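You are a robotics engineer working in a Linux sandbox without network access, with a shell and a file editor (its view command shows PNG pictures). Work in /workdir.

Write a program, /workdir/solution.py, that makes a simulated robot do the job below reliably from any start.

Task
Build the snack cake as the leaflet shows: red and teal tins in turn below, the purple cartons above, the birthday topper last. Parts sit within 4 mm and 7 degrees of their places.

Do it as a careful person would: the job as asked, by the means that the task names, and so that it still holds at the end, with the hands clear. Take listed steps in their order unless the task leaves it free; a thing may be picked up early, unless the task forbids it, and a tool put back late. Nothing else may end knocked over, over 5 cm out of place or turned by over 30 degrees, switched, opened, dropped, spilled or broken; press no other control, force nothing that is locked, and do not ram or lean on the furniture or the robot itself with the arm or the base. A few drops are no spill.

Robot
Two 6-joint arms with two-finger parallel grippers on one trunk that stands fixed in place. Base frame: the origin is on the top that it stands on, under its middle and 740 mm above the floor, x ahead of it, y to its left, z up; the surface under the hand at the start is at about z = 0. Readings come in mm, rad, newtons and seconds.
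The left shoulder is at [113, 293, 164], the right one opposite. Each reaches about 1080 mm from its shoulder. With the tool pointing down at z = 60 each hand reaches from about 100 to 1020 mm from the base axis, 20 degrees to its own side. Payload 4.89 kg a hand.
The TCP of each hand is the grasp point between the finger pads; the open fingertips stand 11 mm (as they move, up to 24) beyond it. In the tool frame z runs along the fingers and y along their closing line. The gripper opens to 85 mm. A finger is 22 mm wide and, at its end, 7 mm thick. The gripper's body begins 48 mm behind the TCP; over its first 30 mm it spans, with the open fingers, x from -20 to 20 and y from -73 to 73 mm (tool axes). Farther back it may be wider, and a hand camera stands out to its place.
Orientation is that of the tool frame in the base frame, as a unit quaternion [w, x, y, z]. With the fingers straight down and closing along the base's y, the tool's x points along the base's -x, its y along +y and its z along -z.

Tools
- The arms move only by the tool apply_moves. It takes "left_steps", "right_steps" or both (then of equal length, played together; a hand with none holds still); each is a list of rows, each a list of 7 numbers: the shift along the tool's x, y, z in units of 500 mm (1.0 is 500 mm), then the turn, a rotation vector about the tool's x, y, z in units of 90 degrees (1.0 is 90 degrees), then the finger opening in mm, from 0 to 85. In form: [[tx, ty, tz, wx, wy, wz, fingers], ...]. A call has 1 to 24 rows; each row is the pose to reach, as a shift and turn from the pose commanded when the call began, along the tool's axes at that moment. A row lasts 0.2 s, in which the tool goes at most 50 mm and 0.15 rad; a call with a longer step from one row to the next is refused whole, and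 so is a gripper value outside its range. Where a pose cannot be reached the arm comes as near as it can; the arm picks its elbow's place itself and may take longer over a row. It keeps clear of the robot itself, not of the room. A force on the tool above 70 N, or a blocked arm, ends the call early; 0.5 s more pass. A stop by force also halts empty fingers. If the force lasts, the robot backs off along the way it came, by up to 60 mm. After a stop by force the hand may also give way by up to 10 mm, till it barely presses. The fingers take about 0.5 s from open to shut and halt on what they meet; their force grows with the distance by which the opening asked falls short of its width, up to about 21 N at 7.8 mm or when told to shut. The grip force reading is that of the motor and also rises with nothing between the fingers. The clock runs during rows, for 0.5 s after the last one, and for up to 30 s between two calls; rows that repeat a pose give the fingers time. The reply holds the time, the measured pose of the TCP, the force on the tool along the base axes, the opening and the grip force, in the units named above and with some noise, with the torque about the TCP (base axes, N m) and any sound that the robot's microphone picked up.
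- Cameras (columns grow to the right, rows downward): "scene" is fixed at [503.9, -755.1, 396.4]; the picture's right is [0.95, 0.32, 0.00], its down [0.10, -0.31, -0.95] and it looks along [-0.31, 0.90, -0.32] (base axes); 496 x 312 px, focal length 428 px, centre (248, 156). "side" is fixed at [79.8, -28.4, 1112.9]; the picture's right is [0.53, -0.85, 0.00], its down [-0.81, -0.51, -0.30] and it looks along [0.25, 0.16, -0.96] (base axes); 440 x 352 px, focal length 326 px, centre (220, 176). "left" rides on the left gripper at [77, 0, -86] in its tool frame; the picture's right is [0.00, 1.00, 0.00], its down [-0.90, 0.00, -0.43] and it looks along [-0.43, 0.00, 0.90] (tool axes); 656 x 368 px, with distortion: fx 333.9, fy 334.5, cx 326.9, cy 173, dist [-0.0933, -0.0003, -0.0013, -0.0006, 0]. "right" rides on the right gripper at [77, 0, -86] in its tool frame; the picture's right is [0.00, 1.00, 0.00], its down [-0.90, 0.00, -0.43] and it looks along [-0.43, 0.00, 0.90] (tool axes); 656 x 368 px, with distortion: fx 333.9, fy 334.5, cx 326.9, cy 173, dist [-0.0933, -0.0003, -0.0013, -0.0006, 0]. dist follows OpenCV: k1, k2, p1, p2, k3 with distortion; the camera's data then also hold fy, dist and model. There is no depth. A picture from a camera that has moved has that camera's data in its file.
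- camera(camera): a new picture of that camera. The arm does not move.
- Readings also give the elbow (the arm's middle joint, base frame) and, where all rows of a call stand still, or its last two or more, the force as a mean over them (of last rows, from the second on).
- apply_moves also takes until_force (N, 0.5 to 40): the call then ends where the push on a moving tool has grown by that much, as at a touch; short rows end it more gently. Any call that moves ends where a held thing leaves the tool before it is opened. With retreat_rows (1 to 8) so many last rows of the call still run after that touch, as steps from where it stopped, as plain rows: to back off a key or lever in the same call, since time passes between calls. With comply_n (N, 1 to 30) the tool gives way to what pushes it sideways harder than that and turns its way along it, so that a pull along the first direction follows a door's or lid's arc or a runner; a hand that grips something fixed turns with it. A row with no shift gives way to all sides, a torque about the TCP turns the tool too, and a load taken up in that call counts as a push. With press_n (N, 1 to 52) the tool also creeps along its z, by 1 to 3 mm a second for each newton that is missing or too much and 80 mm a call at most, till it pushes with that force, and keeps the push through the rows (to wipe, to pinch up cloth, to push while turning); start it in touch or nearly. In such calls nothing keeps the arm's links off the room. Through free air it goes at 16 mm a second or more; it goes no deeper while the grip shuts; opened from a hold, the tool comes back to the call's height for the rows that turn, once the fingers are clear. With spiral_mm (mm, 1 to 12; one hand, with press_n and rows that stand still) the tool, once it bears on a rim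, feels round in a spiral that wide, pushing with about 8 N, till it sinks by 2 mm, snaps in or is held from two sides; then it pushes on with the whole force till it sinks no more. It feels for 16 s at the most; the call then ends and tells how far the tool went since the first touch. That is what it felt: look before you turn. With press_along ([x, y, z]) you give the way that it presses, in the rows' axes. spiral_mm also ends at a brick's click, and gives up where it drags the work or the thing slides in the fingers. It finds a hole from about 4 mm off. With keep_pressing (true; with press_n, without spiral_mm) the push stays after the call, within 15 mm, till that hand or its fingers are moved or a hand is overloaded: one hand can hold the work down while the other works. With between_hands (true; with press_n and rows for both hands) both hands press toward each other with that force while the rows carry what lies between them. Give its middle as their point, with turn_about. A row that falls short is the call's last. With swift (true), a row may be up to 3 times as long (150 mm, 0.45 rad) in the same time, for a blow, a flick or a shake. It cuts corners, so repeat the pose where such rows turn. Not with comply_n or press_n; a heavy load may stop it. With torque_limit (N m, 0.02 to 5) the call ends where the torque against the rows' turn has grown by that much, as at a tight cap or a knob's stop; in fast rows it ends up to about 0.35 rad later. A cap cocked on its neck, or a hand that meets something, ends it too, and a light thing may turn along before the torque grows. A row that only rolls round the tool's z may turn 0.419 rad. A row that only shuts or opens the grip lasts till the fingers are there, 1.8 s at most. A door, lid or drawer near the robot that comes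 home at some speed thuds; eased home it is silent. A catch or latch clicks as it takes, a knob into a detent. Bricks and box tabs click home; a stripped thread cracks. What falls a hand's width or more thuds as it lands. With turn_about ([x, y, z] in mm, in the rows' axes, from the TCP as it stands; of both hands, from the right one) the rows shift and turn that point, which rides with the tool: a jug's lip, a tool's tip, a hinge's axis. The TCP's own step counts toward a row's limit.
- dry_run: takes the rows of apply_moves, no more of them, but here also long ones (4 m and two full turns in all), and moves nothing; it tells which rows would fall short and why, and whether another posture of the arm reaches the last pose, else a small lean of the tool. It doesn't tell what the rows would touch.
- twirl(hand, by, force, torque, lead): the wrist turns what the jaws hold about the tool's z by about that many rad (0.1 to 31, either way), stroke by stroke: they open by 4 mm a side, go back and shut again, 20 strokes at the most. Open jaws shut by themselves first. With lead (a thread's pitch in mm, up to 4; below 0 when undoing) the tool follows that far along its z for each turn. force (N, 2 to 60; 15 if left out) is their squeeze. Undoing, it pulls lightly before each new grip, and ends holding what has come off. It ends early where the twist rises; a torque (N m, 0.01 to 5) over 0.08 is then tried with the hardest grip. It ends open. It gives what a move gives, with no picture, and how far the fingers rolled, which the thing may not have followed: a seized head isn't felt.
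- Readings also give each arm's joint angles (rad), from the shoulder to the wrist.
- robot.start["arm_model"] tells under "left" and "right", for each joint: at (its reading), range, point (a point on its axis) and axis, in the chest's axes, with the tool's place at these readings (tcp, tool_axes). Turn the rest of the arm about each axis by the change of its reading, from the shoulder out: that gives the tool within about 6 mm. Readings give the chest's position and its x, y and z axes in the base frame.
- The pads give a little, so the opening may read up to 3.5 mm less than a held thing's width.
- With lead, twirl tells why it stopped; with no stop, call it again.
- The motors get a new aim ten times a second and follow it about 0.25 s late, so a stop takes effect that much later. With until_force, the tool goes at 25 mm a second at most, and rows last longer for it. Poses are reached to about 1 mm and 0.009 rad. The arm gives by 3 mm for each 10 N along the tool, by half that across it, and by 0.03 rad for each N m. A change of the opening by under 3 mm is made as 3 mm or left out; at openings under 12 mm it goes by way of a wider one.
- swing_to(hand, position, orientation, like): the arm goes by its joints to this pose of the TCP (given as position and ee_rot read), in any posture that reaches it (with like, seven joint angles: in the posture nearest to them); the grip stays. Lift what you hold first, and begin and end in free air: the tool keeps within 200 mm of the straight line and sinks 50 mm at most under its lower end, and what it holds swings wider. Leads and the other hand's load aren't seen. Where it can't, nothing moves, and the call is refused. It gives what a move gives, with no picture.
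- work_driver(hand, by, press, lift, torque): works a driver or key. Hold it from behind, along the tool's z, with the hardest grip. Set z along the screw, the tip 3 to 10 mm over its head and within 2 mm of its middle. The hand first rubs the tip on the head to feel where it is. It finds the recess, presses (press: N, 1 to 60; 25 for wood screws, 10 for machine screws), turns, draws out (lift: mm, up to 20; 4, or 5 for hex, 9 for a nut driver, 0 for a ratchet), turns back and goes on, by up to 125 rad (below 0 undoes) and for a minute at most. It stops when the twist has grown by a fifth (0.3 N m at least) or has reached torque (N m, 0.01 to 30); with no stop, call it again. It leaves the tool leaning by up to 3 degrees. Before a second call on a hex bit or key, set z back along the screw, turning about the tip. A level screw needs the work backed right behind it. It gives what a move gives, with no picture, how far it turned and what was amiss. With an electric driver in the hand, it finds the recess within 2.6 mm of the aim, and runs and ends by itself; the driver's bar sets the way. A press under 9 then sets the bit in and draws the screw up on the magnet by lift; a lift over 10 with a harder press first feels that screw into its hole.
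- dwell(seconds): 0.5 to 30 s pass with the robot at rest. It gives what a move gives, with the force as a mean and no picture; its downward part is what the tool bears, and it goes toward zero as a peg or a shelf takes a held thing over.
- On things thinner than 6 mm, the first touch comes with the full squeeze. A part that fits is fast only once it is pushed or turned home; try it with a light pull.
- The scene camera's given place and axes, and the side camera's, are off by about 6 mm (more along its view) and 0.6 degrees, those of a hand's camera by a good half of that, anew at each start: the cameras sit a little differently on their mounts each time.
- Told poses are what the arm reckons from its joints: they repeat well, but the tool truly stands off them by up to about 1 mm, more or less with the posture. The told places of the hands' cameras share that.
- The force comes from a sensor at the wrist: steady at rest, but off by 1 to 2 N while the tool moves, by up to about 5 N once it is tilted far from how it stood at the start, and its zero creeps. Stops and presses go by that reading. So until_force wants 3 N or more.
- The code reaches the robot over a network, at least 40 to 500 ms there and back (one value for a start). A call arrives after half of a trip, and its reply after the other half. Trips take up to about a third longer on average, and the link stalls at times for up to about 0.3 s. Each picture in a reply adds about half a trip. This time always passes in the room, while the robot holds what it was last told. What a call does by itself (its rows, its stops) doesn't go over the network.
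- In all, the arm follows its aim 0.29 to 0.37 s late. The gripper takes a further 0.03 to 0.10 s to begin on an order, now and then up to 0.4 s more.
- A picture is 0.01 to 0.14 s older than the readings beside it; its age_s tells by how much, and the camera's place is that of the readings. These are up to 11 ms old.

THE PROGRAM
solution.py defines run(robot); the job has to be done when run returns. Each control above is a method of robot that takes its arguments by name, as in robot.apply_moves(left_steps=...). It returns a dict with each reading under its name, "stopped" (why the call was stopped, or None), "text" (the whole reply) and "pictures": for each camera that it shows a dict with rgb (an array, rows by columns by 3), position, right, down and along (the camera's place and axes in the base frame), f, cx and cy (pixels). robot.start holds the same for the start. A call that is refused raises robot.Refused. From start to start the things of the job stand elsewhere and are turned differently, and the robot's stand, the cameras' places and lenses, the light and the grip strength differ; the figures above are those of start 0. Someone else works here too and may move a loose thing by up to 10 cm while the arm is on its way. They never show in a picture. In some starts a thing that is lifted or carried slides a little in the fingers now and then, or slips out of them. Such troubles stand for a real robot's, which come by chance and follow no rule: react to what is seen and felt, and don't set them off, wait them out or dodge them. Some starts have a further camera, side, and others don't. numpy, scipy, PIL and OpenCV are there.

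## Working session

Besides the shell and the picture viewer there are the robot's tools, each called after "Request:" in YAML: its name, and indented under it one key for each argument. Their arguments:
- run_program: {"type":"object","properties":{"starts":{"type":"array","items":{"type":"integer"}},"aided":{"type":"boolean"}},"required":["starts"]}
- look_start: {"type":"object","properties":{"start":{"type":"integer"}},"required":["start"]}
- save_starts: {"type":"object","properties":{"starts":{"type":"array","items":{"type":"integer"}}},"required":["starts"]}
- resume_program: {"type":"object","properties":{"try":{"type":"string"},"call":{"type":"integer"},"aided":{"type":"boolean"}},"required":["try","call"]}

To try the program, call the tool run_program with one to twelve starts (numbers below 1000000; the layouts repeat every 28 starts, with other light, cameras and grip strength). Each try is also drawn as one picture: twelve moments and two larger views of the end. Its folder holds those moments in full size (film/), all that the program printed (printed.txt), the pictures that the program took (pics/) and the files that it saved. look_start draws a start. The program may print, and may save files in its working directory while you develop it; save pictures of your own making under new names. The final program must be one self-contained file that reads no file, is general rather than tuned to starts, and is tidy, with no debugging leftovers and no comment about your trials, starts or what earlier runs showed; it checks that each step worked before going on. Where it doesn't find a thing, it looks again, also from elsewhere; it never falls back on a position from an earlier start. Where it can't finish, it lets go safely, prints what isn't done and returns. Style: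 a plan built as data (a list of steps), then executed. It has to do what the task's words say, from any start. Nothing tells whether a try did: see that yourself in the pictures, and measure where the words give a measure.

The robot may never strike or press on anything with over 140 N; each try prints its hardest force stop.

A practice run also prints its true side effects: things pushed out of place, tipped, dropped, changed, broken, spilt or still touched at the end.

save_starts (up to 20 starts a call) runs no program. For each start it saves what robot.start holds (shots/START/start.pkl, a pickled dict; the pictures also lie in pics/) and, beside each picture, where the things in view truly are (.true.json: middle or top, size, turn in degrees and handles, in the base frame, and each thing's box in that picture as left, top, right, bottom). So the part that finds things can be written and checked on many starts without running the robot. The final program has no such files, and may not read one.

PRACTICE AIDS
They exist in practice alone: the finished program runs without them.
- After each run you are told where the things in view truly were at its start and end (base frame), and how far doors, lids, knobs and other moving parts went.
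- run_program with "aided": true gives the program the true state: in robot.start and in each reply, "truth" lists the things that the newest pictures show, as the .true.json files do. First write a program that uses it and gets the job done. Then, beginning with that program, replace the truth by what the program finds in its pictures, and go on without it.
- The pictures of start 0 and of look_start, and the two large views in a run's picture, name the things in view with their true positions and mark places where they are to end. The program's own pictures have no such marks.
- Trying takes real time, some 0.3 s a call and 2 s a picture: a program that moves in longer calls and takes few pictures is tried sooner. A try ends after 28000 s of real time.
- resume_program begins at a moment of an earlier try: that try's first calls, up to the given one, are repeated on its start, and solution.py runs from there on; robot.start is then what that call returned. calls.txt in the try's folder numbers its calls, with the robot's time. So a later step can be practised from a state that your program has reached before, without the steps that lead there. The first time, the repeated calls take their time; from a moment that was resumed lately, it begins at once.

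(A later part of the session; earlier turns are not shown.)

```bash
cd /workdir && ls && wc -l src/*.py && cut -c1-220 runs/043_start20/log.txt | head -70
```

```text
__pycache__
build.sh
dev
pics
runs
shots
solution.py
src
start0
   12 src/00_head.py
   57 src/10_maths.py
  144 src/20_parts.py
  120 src/30_body.py
  261 src/40_vision.py
  135 src/45_find.py
   81 src/47_track.py
  354 src/50_arm.py
   65 src/60_grips.py
  176 src/70_cell.py
   32 src/80_plan.py
  364 src/90_build.py
 1801 total
right 30 20 0 53 self1-4 -4 [ 61. 140.] | right hand would fall short: row 14 (row 14: the arm would meet the robot's body; short by 9.0 mm and 0.0 rad; no clear posture reaches the last pose from here; it does with the 
right 30 20 -6 53 self1-4 -9 [ 60. 139.] | right hand would fall short: row 13, 14 (row 13: the arm would meet the robot's body; short by 9.0 mm and 0.0 rad; no clear posture reaches the last pose from here)
right 30 20 6 53 self1-4 2 [ 62. 141.] | every row is in reach
right 30 20 0 57 self1-4 -3 [ 62. 141.] | right hand would fall short: row 14 (row 14: the arm would meet the robot's body; short by 5.0 mm and 0.0 rad; no clear posture reaches the last pose from here; it does with the 
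right 30 20 -6 57 self1-4 -9 [ 60. 139.] | right hand would fall short: row 13, 14 (row 13: the arm would meet the robot's body; short by 4.0 mm and 0.0 rad; no clear posture reaches the last pose from here; it does with
right 30 20 6 57 self1-4 2 [ 63. 142.] | every row is in reach
right 30 20 0 53 foot-4 -5 [ 61. -40.] | right hand would fall short: row 14 (row 14: the arm would meet the robot's body; short by 9.0 mm and 0.0 rad; no clear posture reaches the last pose from here; it does with the t
right 30 20 -6 53 foot-4 -10 [ 60. -41.] | right hand would fall short: row 13, 14 (row 13: the arm would meet the robot's body; short by 10.0 mm and 0.0 rad; no clear posture reaches the last pose from here)
right 30 20 6 53 foot-4 1 [ 62. -39.] | every row is in reach
right 30 20 0 57 self1-4 -3 [ 62. -39.] | right hand would fall short: row 14 (row 14: the arm would meet the robot's body; short by 5.0 mm and 0.0 rad; no clear posture reaches the last pose from here; it does with the 
right 30 20 -6 57 self1-4 -9 [ 60. -41.] | right hand would fall short: row 13, 14 (row 13: the arm would meet the robot's body; short by 5.0 mm and 0.0 rad; no clear posture reaches the last pose from here; it does with
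right 30 20 6 57 self1-4 2 [ 63. -38.] | every row is in reach
right 37 20 0 52 foot-4 -4 [ 66. 147.] | right hand would fall short: row 14 (row 14: the arm would meet the robot's body; short by 8.0 mm and 0.0 rad; no clear posture reaches the last pose from here; it does with the t
right 37 20 -6 52 foot-4 -10 [ 65. 146.] | right hand would fall short: row 14 (row 14: the arm would meet the robot's body; short by 18.0 mm and 0.0 rad; no clear posture reaches the last pose from here; it does with th
right 37 20 6 52 foot-4 2 [ 67. 148.] | every row is in reach
right 37 20 0 56 foot-4 -1 [ 66. 147.] | every row is in reach
right 37 20 -6 56 foot-4 -7 [ 65. 146.] | right hand would fall short: row 14 (row 14: the arm would meet the robot's body; short by 13.0 mm and 0.0 rad; no clear posture reaches the last pose from here; it does with the
right 37 20 6 56 foot-4 5 [ 67. 148.] | every row is in reach
right 37 20 0 52 foot-4 -4 [ 66. -33.] | right hand would fall short: row 14 (row 14: the arm would meet the robot's body; short by 8.0 mm and 0.0 rad; no clear posture reaches the last pose from here; it does with the t
right 37 20 -6 52 foot-4 -10 [ 65. -34.] | right hand would fall short: row 14 (row 14: the arm would meet the robot's body; short by 18.0 mm and 0.0 rad; no clear posture reaches the last pose from here; it does with th
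right 37 20 6 52 foot-4 2 [ 67. -32.] | every row is in reach
right 37 20 0 56 foot-4 -1 [ 66. -33.] | every row is in reach
right 37 20 -6 56 foot-4 -7 [ 65. -34.] | right hand would fall short: row 14 (row 14: the arm would meet the robot's body; short by 13.0 mm and 0.0 rad; no clear posture reaches the last pose from here; it does with the
right 37 20 6 56 foot-4 5 [ 67. -32.] | every row is in reach
right 45 20 0 52 foot-4 -5 [ 69. 153.] | right hand would fall short: row 9, 14 (row 9: the arm would meet the robot's body; short by 6.0 mm and 0.017 rad; no clear posture reaches the last pose from here; it does with t
right 45 20 -6 52 foot-4 -11 [ 69. 152.] | right hand would fall short: row 9, 14 (row 9: the arm would meet the robot's body; short by 3.0 mm and 0.017 rad; no clear posture reaches the last pose from here; it does with
right 45 20 6 52 foot-4 1 [ 70. 154.] | right hand would fall short: row 9 (row 9: the arm would meet the robot's body; short by 8.0 mm and 0.035 rad; another posture of the arm reaches the last pose)
right 45 20 0 55 foot-4 -2 [ 70. 153.] | right hand would fall short: row 9 (row 9: the arm would meet the robot's body; short by 6.0 mm and 0.017 rad; no clear posture reaches the last pose from here; it does with the t
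right 45 20 -6 55 foot-4 -8 [ 69. 153.] | right hand would fall short: row 9, 14 (row 9: the arm would meet the robot's body; short by 5.0 mm and 0.017 rad; no clear posture reaches the last pose from here; it does with 
right 45 20 6 55 foot-4 4 [ 71. 154.] | right hand would fall short: row 9 (row 9: the arm would meet the robot's body; short by 9.0 mm and 0.035 rad; another posture of the arm reaches the last pose)
right 45 20 0 52 foot-4 -5 [ 69. -27.] | right hand would fall short: row 9, 14 (row 9: the arm would meet the robot's body; short by 5.0 mm and 0.017 rad; no clear posture reaches the last pose from here; it does with t
right 45 20 -6 52 foot-4 -11 [ 69. -28.] | right hand would fall short: row 9, 14 (row 9: the arm would meet the robot's body; short by 3.0 mm and 0.017 rad; no clear posture reaches the last pose from here; it does with
right 45 20 6 52 foot-4 1 [ 70. -26.] | right hand would fall short: row 9 (row 9: the arm would meet the robot's body; short by 8.0 mm and 0.035 rad; another posture of the arm reaches the last pose)
right 45 20 0 55 foot-4 -2 [ 70. -27.] | right hand would fall short: row 9 (row 9: the arm would meet the robot's body; short by 6.0 mm and 0.035 rad; no clear posture reaches the last pose from here; it does with the t
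right 45 20 -6 55 foot-4 -8 [ 69. -27.] | right hand would fall short: row 9, 14 (row 9: the arm would meet the robot's body; short by 5.0 mm and 0.017 rad; no clear posture reaches the last pose from here; it does with 
right 45 20 6 55 foot-4 4 [ 71. -26.] | right hand would fall short: row 9 (row 9: the arm would meet the robot's body; short by 9.0 mm and 0.035 rad; another posture of the arm reaches the last pose)
right 60 20 0 51 mast-3 -11 [ 74. 163.] | right hand would fall short: row 9, 10, 11, 12, 13, 14 (row 9: the arm would meet the robot's body; short by 46.0 mm and 0.244 rad; no clear posture reaches the last pose from he
right 60 20 -6 51 foot-4 -12 [ 73. 163.] | right hand would fall short: row 9, 10, 11, 12, 13, 14 (row 9: the arm would meet the robot's body; short by 29.0 mm and 0.157 rad; no clear posture reaches the last pose from h
right 60 20 -6 53 mast-3 -9 [ 74. 163.] | right hand would fall short: row 9, 10, 11, 12, 13, 14 (row 9: the arm would meet the robot's body; short by 41.0 mm and 0.227 rad; no clear posture reaches the last pose from he
right 60 20 -6 56 mast-3 -13 [ 74. 163.] | right hand would fall short: row 9, 10, 11, 12, 13, 14 (row 9: the arm would meet the robot's body; short by 46.0 mm and 0.244 rad; another posture of the arm reaches the last p
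right 60 20 0 51 mast-3 -11 [ 74. -17.] | right hand would fall short: row 9, 10, 11, 12, 13, 14 (row 9: the arm would meet the robot's body; short by 29.0 mm and 0.14 rad; no clear posture reaches the last pose from her
right 60 20 -6 51 foot-4 -12 [ 73. -17.] | right hand would fall short: row 9, 10, 11, 12, 13, 14 (row 9: the arm would meet the robot's body; short by 28.0 mm and 0.14 rad; no clear posture reaches the last pose from he
right 60 20 -6 53 mast-3 -9 [ 74. -17.] | right hand would fall short: row 9, 10, 11, 12, 13, 14 (row 9: the arm would meet the robot's body; short by 27.0 mm and 0.14 rad; no clear posture reaches the last pose from her
right 60 20 -6 56 mast-3 -13 [ 74. -17.] | right hand would fall short: row 9, 10, 11, 12, 13, 14 (row 9: the arm would meet the robot's body; short by 28.0 mm and 0.14 rad; another posture of the arm reaches the last po
right 75 36 6 49 foot-4 -13 [12. -1.] | right hand would fall short: row 12, 13, 14 (row 12: the arm would meet the robot's body; short by 19.0 mm and 0.0 rad; no clear posture reaches the last pose from here)
right 75 36 6 51 foot-4 -11 [12. -1.] | right hand would fall short: row 12, 13, 14 (row 12: the arm would meet the robot's body; short by 14.0 mm and 0.0 rad; no clear posture reaches the last pose from here)
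right 75 36 6 52 foot-4 -9 [12. -1.] | right hand would fall short: row 12, 13, 14 (row 12: the arm would meet the robot's body; short by 9.0 mm and 0.0 rad; no clear posture reaches the last pose from here)
left 22 20 6 53 other-3 -11 [79.  4.] | left hand would fall short: row 7, 8, 9, 10, 11, 12, 13, 14 (row 7: the arm would meet the other arm; short by 48.0 mm and 0.07 rad; another posture of the arm reaches the last pos
left 30 20 0 53 other-4 -3 [79.  4.] | left hand would fall short: row 7, 8, 9, 10, 11, 12, 13, 14 (row 7: the arm would meet the other arm; short by 51.0 mm and 0.07 rad; no clear posture reaches the last pose from here
left 30 20 -6 53 other-4 -9 [79.  4.] | left hand would fall short: row 7, 8, 9, 10, 11, 12, 13, 14 (row 7: the arm would meet the other arm; short by 51.0 mm and 0.07 rad; no clear posture reaches the last pose from her
left 30 20 6 53 other-4 3 [79.  4.] | left hand would fall short: row 7, 8, 9, 10, 11, 12, 13, 14 (row 7: the arm would meet the other arm; short by 51.0 mm and 0.087 rad; another posture of the arm reaches the last pose
left 30 20 0 57 other-4 -1 [79.  4.] | left hand would fall short: row 7, 8, 9, 10, 11, 12, 13, 14 (row 7: the arm would meet the other arm; short by 51.0 mm and 0.07 rad; no clear posture reaches the last pose from here
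left 30 20 -6 57 other-4 -6 [79.  4.] | left hand would fall short: row 7, 8, 9, 10, 11, 12, 13, 14 (row 7: the arm would meet the other arm; short by 51.0 mm and 0.07 rad; no clear posture reaches the last pose from her
left 30 20 6 57 mast-3 3 [79.  4.] | left hand would fall short: row 7, 8, 9, 10, 11, 12, 13, 14 (row 7: the arm would meet the other arm; short by 50.0 mm and 0.087 rad; another posture of the arm reaches the last pose)
left 37 20 0 52 mast-3 -10 [79.  4.] | left hand would fall short: row 7, 8, 9, 10, 11, 12, 13, 14 (row 7: the arm would meet the other arm; short by 37.0 mm and 0.052 rad; no clear posture reaches the last pose from her
left 37 20 -6 52 other-4 -10 [79.  3.] | left hand would fall short: row 7, 8, 9, 10, 11, 12, 13, 14 (row 7: the arm would meet the other arm; short by 38.0 mm and 0.052 rad; no clear posture reaches the last pose from h
left 37 20 0 56 mast-3 -12 [79.  4.] | left hand would fall short: row 7, 8, 9, 10, 11, 12, 13, 14 (row 7: the arm would meet the other arm; short by 38.0 mm and 0.052 rad; no clear posture reaches the last pose from her
left 37 20 -6 56 other-4 -7 [79.  4.] | left hand would fall short: row 7, 8, 9, 10, 11, 12, 13, 14 (row 7: the arm would meet the other arm; short by 41.0 mm and 0.07 rad; no clear posture reaches the last pose from her
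```

```bash
cd /workdir && cat src/00_head.py src/10_maths.py src/20_parts.py src/30_body.py
```

```text
"""Builds the snack cake that the leaflet shows."""
import copy
import heapq
import itertools
import math
from dataclasses import dataclass, field, replace

import cv2
import numpy as np
from numpy.linalg import norm
from scipy import ndimage
from scipy.spatial.transform import Rotation
# ---------------------------------------------------------------- poses

UP = np.array([0.0, 0.0, 1.0])


def spin(axis, degrees):
    return Rotation.from_euler(axis, degrees, degrees=True).as_matrix()


def pose(at=(0, 0, 0), turn=None):
    """A 4 x 4 pose from a place (mm) and a rotation matrix."""
    T = np.eye(4)
    T[:3, 3] = at
    if turn is not None:
        T[:3, :3] = turn
    return T


def inverse(T):
    return pose(-T[:3, :3].T @ T[:3, 3], T[:3, :3].T)


def carried(T, points):
    return points @ T[:3, :3].T + T[:3, 3]


def shifted(T, by):
    return pose(T[:3, 3] + by, T[:3, :3])


def nudged(T, delta):
    """T shifted by delta[:3] and turned about its own origin by delta[3:]."""
    return pose(T[:3, 3] + delta[:3], Rotation.from_rotvec(delta[3:]).as_matrix() @ T[:3, :3])


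def change(A, B):
    """The nudge that takes pose A to pose B."""
    return np.r_[B[:3, 3] - A[:3, 3], Rotation.from_matrix(B[:3, :3] @ A[:3, :3].T).as_rotvec()]


def between(A, B, step=8.0):
    """Poses along the straight way from A to B, both included."""
    delta = change(A, B)
    count = int(max(norm(delta[:3]), 150 * norm(delta[3:])) / step) + 1
    return [nudged(A, delta * k / count) for k in range(count + 1)]


def heading(T):
    return math.degrees(math.atan2(T[1, 0], T[0, 0]))


def lean(T):
    return math.degrees(math.acos(np.clip(T[2, 2], -1, 1)))


def wrapped(angle, period=360.0):
    return (angle + period / 2) % period - period / 2
# ---------------------------------------------------------------- shapes of the things

@dataclass(eq=False)
class Solid:
    """A box, or a cylinder along its own z; with a bore it is an open socket."""
    round: bool
    half: np.ndarray
    frame: np.ndarray
    paint: tuple = ("dark", "dark")
    bore: np.ndarray = None

    def moved(self, T):
        return Solid(self.round, self.half, T @ self.frame, self.paint, self.bore)

    def distance(self, points):
        """Signed distance of points from the filled solid."""
        p = np.abs((points - self.frame[:3, 3]) @ self.frame[:3, :3])
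        if self.round:
            d = np.stack([np.hypot(p[:, 0], p[:, 1]) - self.half[0], p[:, 2] - self.half[2]], 1)
        else:
            d = p - self.half
        return norm(np.maximum(d, 0), axis=1) + np.minimum(d.max(1), 0)

    def skin(self, step=12.0):
        """Points on the outline of the solid."""
        x, y, z = (np.linspace(-h, h, int(2 * h / step) + 2) for h in self.half)
        if self.round:
            angles = np.linspace(0, 2 * np.pi, int(6.3 * self.half[0] / step) + 4, endpoint=False)
            ring = self.half[0] * np.c_[np.cos(angles), np.sin(angles)]
        else:
            ring = [(a, b) for a in x for b in y if abs(a) == x[-1] or abs(b) == y[-1]]
        return carried(self.frame, np.array([(a, b, c) for a, b in ring for c in z]))


def box(width, depth, z0, z1, paint="dark", at=None, bore=None, is_round=False):
    frame = (pose() if at is None else at) @ pose((0, 0, (z0 + z1) / 2))
    paint = (paint, paint) if isinstance(paint, str) else paint
    bore = None if bore is None else np.array([*bore, z1 - z0]) / 2
    return Solid(is_round, np.array([width, depth, z1 - z0]) / 2, frame, paint, bore)


def drum(diameter, z0, z1, paint="dark", at=None, bore=None):
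    return box(diameter, diameter, z0, z1, paint, at, bore and (bore, bore), True)


def around(radius, angle, z=0.0):
    return pose(turn=spin("z", angle)) @ pose((radius, 0, z))


@dataclass(eq=False)
class Kind:
    """A sort of thing. Its frame lies in the middle of its foot, z up.

    looks: its coloured solids; hull: the solids that hands keep clear of;
    tell: the solid by whose colour it is found;
    period: the turn about z after which it looks the same (0: any);
    holds: (turn of the closing line from y, width, height of the pads' middle);
    rests: the poses, besides upright, in which it can lie on the table;
    tilt: the hand's lean about its closing line that shows the held thing best;
    faced: it has a front that should keep facing the same way;
    soft: a hard grip would dent it;
    foot: the height of its frame as it stands ready.
    """
    name: str
    looks: list
    hull: list
    tell: Solid
    period: float
    holds: tuple = ()
    rests: tuple = ()
    tilt: float = 0.0
    faced: bool = False
    soft: bool = False
    foot: float = 0.0


def on_side(axis, degrees, half_width, half_length):
    return pose((0, 0, half_width), spin(axis, degrees)) @ pose((0, 0, -half_length))


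def tin(colour):
    looks = [drum(41.4, 0, 10, "white"), drum(41.4, 10, 76.5, colour),
             drum(41.4, 76.5, 82.7, "white"), drum(41.7, 82.7, 89, colour)]
    return Kind(colour + " tin", looks, [drum(42, 0, 89)], drum(42, 10, 89, colour), 0,
                ((0, 42, 75),), (on_side("y", 90, 21, 44.5),), soft=True)


DISC = ("gold", "pink")
TIN_ANGLES, CARTON_ANGLES = range(0, 360, 60), range(0, 360, 90)
TOPPER_DISC = pose((0, 0, 72), spin("x", 90))
SHEET = pose(turn=spin("y", 27)) @ pose((2, 0, 0))

BOARD = Kind(
    "board",
    [drum(199.6, 0, 16, DISC), box(39, 39, 16, 38.3, "white", bore=(31.4, 31.4))]
    + [drum(49.4, 16, 28.3, "white", around(68, a), 43.3) for a in TIN_ANGLES],
    [drum(200, 0, 16), drum(186, 16, 28), box(39, 39, 16, 38)],
    drum(200, 12, 16, "gold"), 180)
PILLAR = Kind(
    "pillar", [box(30, 30, 0, 90, "white"), box(15.8, 15.8, 90, 101, "wood")],
    [box(30, 30, 0, 90), box(16, 16, 90, 104)], box(16, 16, 90, 103, "wood"), 90,
    ((0, 30, 76),), (on_side("y", 90, 15, 52),))
RED_TIN, TEAL_TIN = tin("red"), tin("teal")
MIDDLE_TIER = Kind(
    "middle tier",
    [drum(144, 0, 6, DISC), box(26, 26, 6, 70, "white"), box(15.8, 15.8, 70, 80, "wood")]
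    + [box(27.1, 43.3, 6, 16.1, "white", around(50, a), (21.3, 37.1)) for a in CARTON_ANGLES],
    [drum(144, 0, 6), box(26, 26, 6, 70), box(16, 16, 70, 83)]
    + [box(27, 43, 6, 16, at=around(50, a)) for a in CARTON_ANGLES],
    drum(144, 2, 6, "gold"), 90, ((0, 26, 52),))
CARTON = Kind(
    "carton", [box(35.7, 19.6, 0, 62, "purple")], [box(36, 20, 0, 62)],
    box(36, 20, 0, 62, "purple"), 180, ((0, 20, 48), (90, 36, 48)),
    (on_side("y", 90, 18, 31), on_side("x", 90, 10, 31)), soft=True)
TOP_TIER = Kind(
    "top tier", [drum(92, 0, 6, DISC), box(26, 26, 6, 21, "white"), drum(19.8, 21, 44.3, "pink")],
    [drum(92, 0, 6), box(26, 26, 6, 21), drum(20, 21, 44)], drum(92, 2, 6, "gold"), 90,
    ((0, 26, 27),))
TOPPER = Kind(
    "topper", [drum(63.8, -2.3, 2.3, "yellow", TOPPER_DISC), drum(5, 0, 41, "wood")],
    [drum(64, -2.5, 2.5, at=TOPPER_DISC), drum(5, 0, 41)],
    drum(64, -2.5, 2.5, "gold", TOPPER_DISC), 180, ((0, 5, 84),), tilt=-30, faced=True, foot=5)
HOLDER = Kind("holder", [box(60, 50, 0, 30, "wood")], [box(60, 50, 0, 30)], None, 180)
TOPPER_IN_HOLDER = replace(TOPPER, looks=TOPPER.looks + [box(60, 50, -5, 25, "wood")])
LEAFLET = Kind(
    "leaflet", [box(2, 420, 0, 297, "paper", SHEET)],
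    [box(6, 434, 0, 299, at=SHEET), box(120, 434, 0, 140, at=pose((135, 0, 0)))],
    box(2, 420, 0, 297, "paper", SHEET), 360)


@dataclass(eq=False)
class Thing:
    kind: Kind
    pose: np.ndarray

    def solids(self, which):
        return [s.moved(self.pose) for s in getattr(self.kind, which)]


def assembly(parts):
    """The kind of a board with parts on it; these are things in the board's frame."""
    return replace(BOARD, name="cake", period=360,
                   looks=[solid for part in parts for solid in part.solids("looks")],
                   hull=[solid for part in parts for solid in part.solids("hull")])
# ---------------------------------------------------------------- the robot's body

UPPER_ARM, FOREARM, WRIST_OFFSET, WRIST_LINK, HAND_LENGTH = 425.0, 392.0, 134.0, 100.0, 242.0
TOOL_DOWN = np.diag([-1.0, 1.0, -1.0])
CAMERA = pose((76.8, 0, -87.1), spin("y", -25.486) @ spin("z", 90))
WIDE_OPEN, PAD_LENGTH = 85.0, 37.5
SHOULDER, UPPER, LOWER, WRIST, HAND = range(5)
RODS = np.array([(SHOULDER, 60, 4), (SHOULDER, 87, 3), (UPPER, 52, 9), (UPPER, 84, 3),
                 (LOWER, 64, 3), (LOWER, 42, 10), (LOWER, 54, 3),
                 (WRIST, 48, 4), (WRIST, 46, 5), (WRIST, 43, 5)])
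ROD_LIMBS, ROD_RADII, ROD_BEADS = RODS.T
MAST = drum(66, 40, 700, at=pose((0, 0, 90), spin("y", -15)))
MAST_FOOT = [drum(100, 0, 47), drum(84, 47, 80), box(182, 52, 78, 100, at=pose((-26, 0, 0))),
             drum(46, 0, 40, at=pose((0, 0, 90), spin("y", -15)))]


def fingertip(gap):
    """How far the fingertips stand beyond the TCP at this opening."""
    return min(24.0, math.sqrt(57.15 ** 2 - (gap / 2 - 4.9) ** 2) - 32.0)


def hand_beads(gap):
    """Spheres (x, y, z, radius; tool frame) that cover the hand."""
    tip, inner = fingertip(gap), gap / 2
    knuckle, elbow = np.array([inner + 26, tip - 47]), np.array([57 + gap / 10, -62 - gap / 3.5])
    finger = [(x, inner + y, tip - z, 0) for x in (-11, -4, 4, 11)
              for y, z in ((0, 0), (7, 0), (13, 7), (0, 12), (13, 20), (0, 25), (14, 33))]
    for x in (-7, 7):
        finger += [(x, inner + 8, tip - 43, 7), (x, inner + 17, tip - 45, 7)]
        finger += [(x, *(knuckle + (elbow - knuckle) * k / 4), 8) for k in range(5)]
        finger += [(1.7 * x, (inner + 21) / 2, (tip - 125) / 2, 8)]
    body = [(0, y, z, 21) for y in (-22, 0, 22) for z in (-68, -88)]
    body += [(0, 0, -122, 42), (80, 0, -98, 22), (55, 0, -112, 12), (-43, 0, -94, 18),
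             (-43, 0, -110, 18)]
    return np.array(finger + [(x, -y, z, r) for x, y, z, r in finger] + body, float)


def finger_solids(gap):
    """The fingers as they stand in the hand camera's way (tool frame)."""
    tip, solids = fingertip(gap), []
    for side in (-1, 1):
        solids += [box(24, 14, tip - 40, tip + 1, at=pose((0, side * (gap / 2 + 6.5), 0))),
                   box(40, 44, tip - 80, tip - 37, at=pose((0, side * (gap / 2 + 15), 0)))]
    return solids


def rod_distance(points, a, b):
    """Distance of points (n, m, 3) from the segments a-b (n, 3)."""
    p, d = points - a[:, None], (b - a)[:, None]
    t = np.clip((p * d).sum(2) / (d * d).sum(2), 0, 1)
    return norm(p - t[..., None] * d, axis=2)


class Linkage:
    """Kinematics of one arm; the left one is the mirror image of the right one."""

    def __init__(self, model, chest):
        self.shoulder = np.array(model["point"][0]) + chest
        self.mirror = np.array([1.0, model["axis"][0][2], 1.0])
        self.limits = np.delete(np.array(model["range"]), 2, 0) + (0.04, -0.04)
        at = pose((*self.shoulder[:2], 0))
        self.foot = [drum(170, 0, 80, at=at), drum(146, 80, 245, at=at)]

    def facing(self, point):
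        """The turn of the shoulder with which the hand hangs over a point."""
        x, y, _ = (point - self.shoulder) * self.mirror
        return math.atan2(y, x) - math.asin(min(WRIST_OFFSET / math.hypot(x, y), 1))

    def joints(self, poses):
        """Joint angles (n, 6) for tool poses; rows of nan where there are none."""
        T = np.asarray(poses).reshape(-1, 4, 4)
        R = T[:, :3, :3] * self.mirror * self.mirror[:, None]
        wrist = (T[:, :3, 3] - self.shoulder) * self.mirror - HAND_LENGTH * R[:, :, 2]
        with np.errstate(invalid="ignore"):
            radial = np.sqrt(wrist[:, 0] ** 2 + wrist[:, 1] ** 2 - WRIST_OFFSET ** 2)
            pan = np.arctan2(wrist[:, 1], wrist[:, 0]) - np.arctan2(WRIST_OFFSET, radial)
            c, s, R = np.cos(pan)[:, None], np.sin(pan)[:, None], R @ TOOL_DOWN
            x, y, z = c * R[:, 0] + s * R[:, 1], c * R[:, 1] - s * R[:, 0], R[:, 2]
            pitch, roll = np.arctan2(x[:, 2], z[:, 2]), np.arcsin(-y[:, 2])
            out = radial - WRIST_LINK * np.cos(pitch)
            up = wrist[:, 2] + WRIST_LINK * np.sin(pitch)
            bend = np.arccos((out ** 2 + up ** 2 - UPPER_ARM ** 2 - FOREARM ** 2)
                             / (2 * UPPER_ARM * FOREARM))
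            lift = np.arctan2(out, up) - np.arctan2(FOREARM * np.sin(bend),
                                                    UPPER_ARM + FOREARM * np.cos(bend))
        q = np.c_[pan, lift, bend, lift + bend - pitch, np.pi / 2 - roll,
                  -np.arctan2(y[:, 0], y[:, 1])]
        fine = ((q > self.limits[:, 0]) & (q < self.limits[:, 1])).all(1)
        q[~(fine & (bend > 0.3) & (abs(roll) < 1.15) & (radial > 50))] = np.nan
        return q

    def layout(self, q):
        """Tool poses (n, 4, 4) and the ends of the arm's rods (n, 10, 2, 3) for joint angles."""
        pan, lift, bend, wrist1, wrist2, wrist3 = np.atleast_2d(q).T[:, :, None]
        pitch = lift + bend - wrist1
        out = np.c_[np.cos(pan), np.sin(pan), 0 * pan]
        side = np.cross(UP, out)
        R = Rotation.from_euler("z", pan) * Rotation.from_euler(
            "YXZ", np.c_[pitch, np.pi / 2 - wrist2, -wrist3])
        R = R.as_matrix() @ TOOL_DOWN
        elbow = UPPER_ARM * (np.sin(lift) * out + np.cos(lift) * UP)
        wrist = elbow + FOREARM * (np.sin(lift + bend) * out + np.cos(lift + bend) * UP)
        ahead, knee = np.cos(pitch) * out - np.sin(pitch) * UP, wrist + WRIST_OFFSET * side
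        hub, along = knee + WRIST_LINK * ahead, R[:, :, 2]
        upper = [136 * side + share * elbow for share in (0, 0.14, 0.86, 1)]
        lower = [7 * side + elbow + share * (wrist - elbow) for share in (0, 0.2, 0.85, 1)]
        rods = [(38 * side, upper[0]), *zip(upper, upper[1:]), *zip(lower, lower[1:]),
                (wrist + 40 * side, knee), (knee - 10 * ahead, knee + 110 * ahead),
                (hub - 30 * along, hub + 100 * along)]
        T = np.tile(np.eye(4), (len(R), 1, 1))
        T[:, :3, :3] = R * self.mirror * self.mirror[:, None]
        T[:, :3, 3] = (hub + HAND_LENGTH * along) * self.mirror + self.shoulder
        return T, np.array(rods).transpose(2, 0, 1, 3) * self.mirror + self.shoulder


def rod_beads(rods):
    """Centres (n, m, 3), radii and limbs of spheres that cover the rods."""
    rod = np.repeat(np.arange(len(RODS)), ROD_BEADS)
    t = np.concatenate([np.linspace(0, 1, n) for n in ROD_BEADS])[:, None]
    return rods[:, rod, 0] * (1 - t) + rods[:, rod, 1] * t, ROD_RADII[rod], ROD_LIMBS[rod]
```

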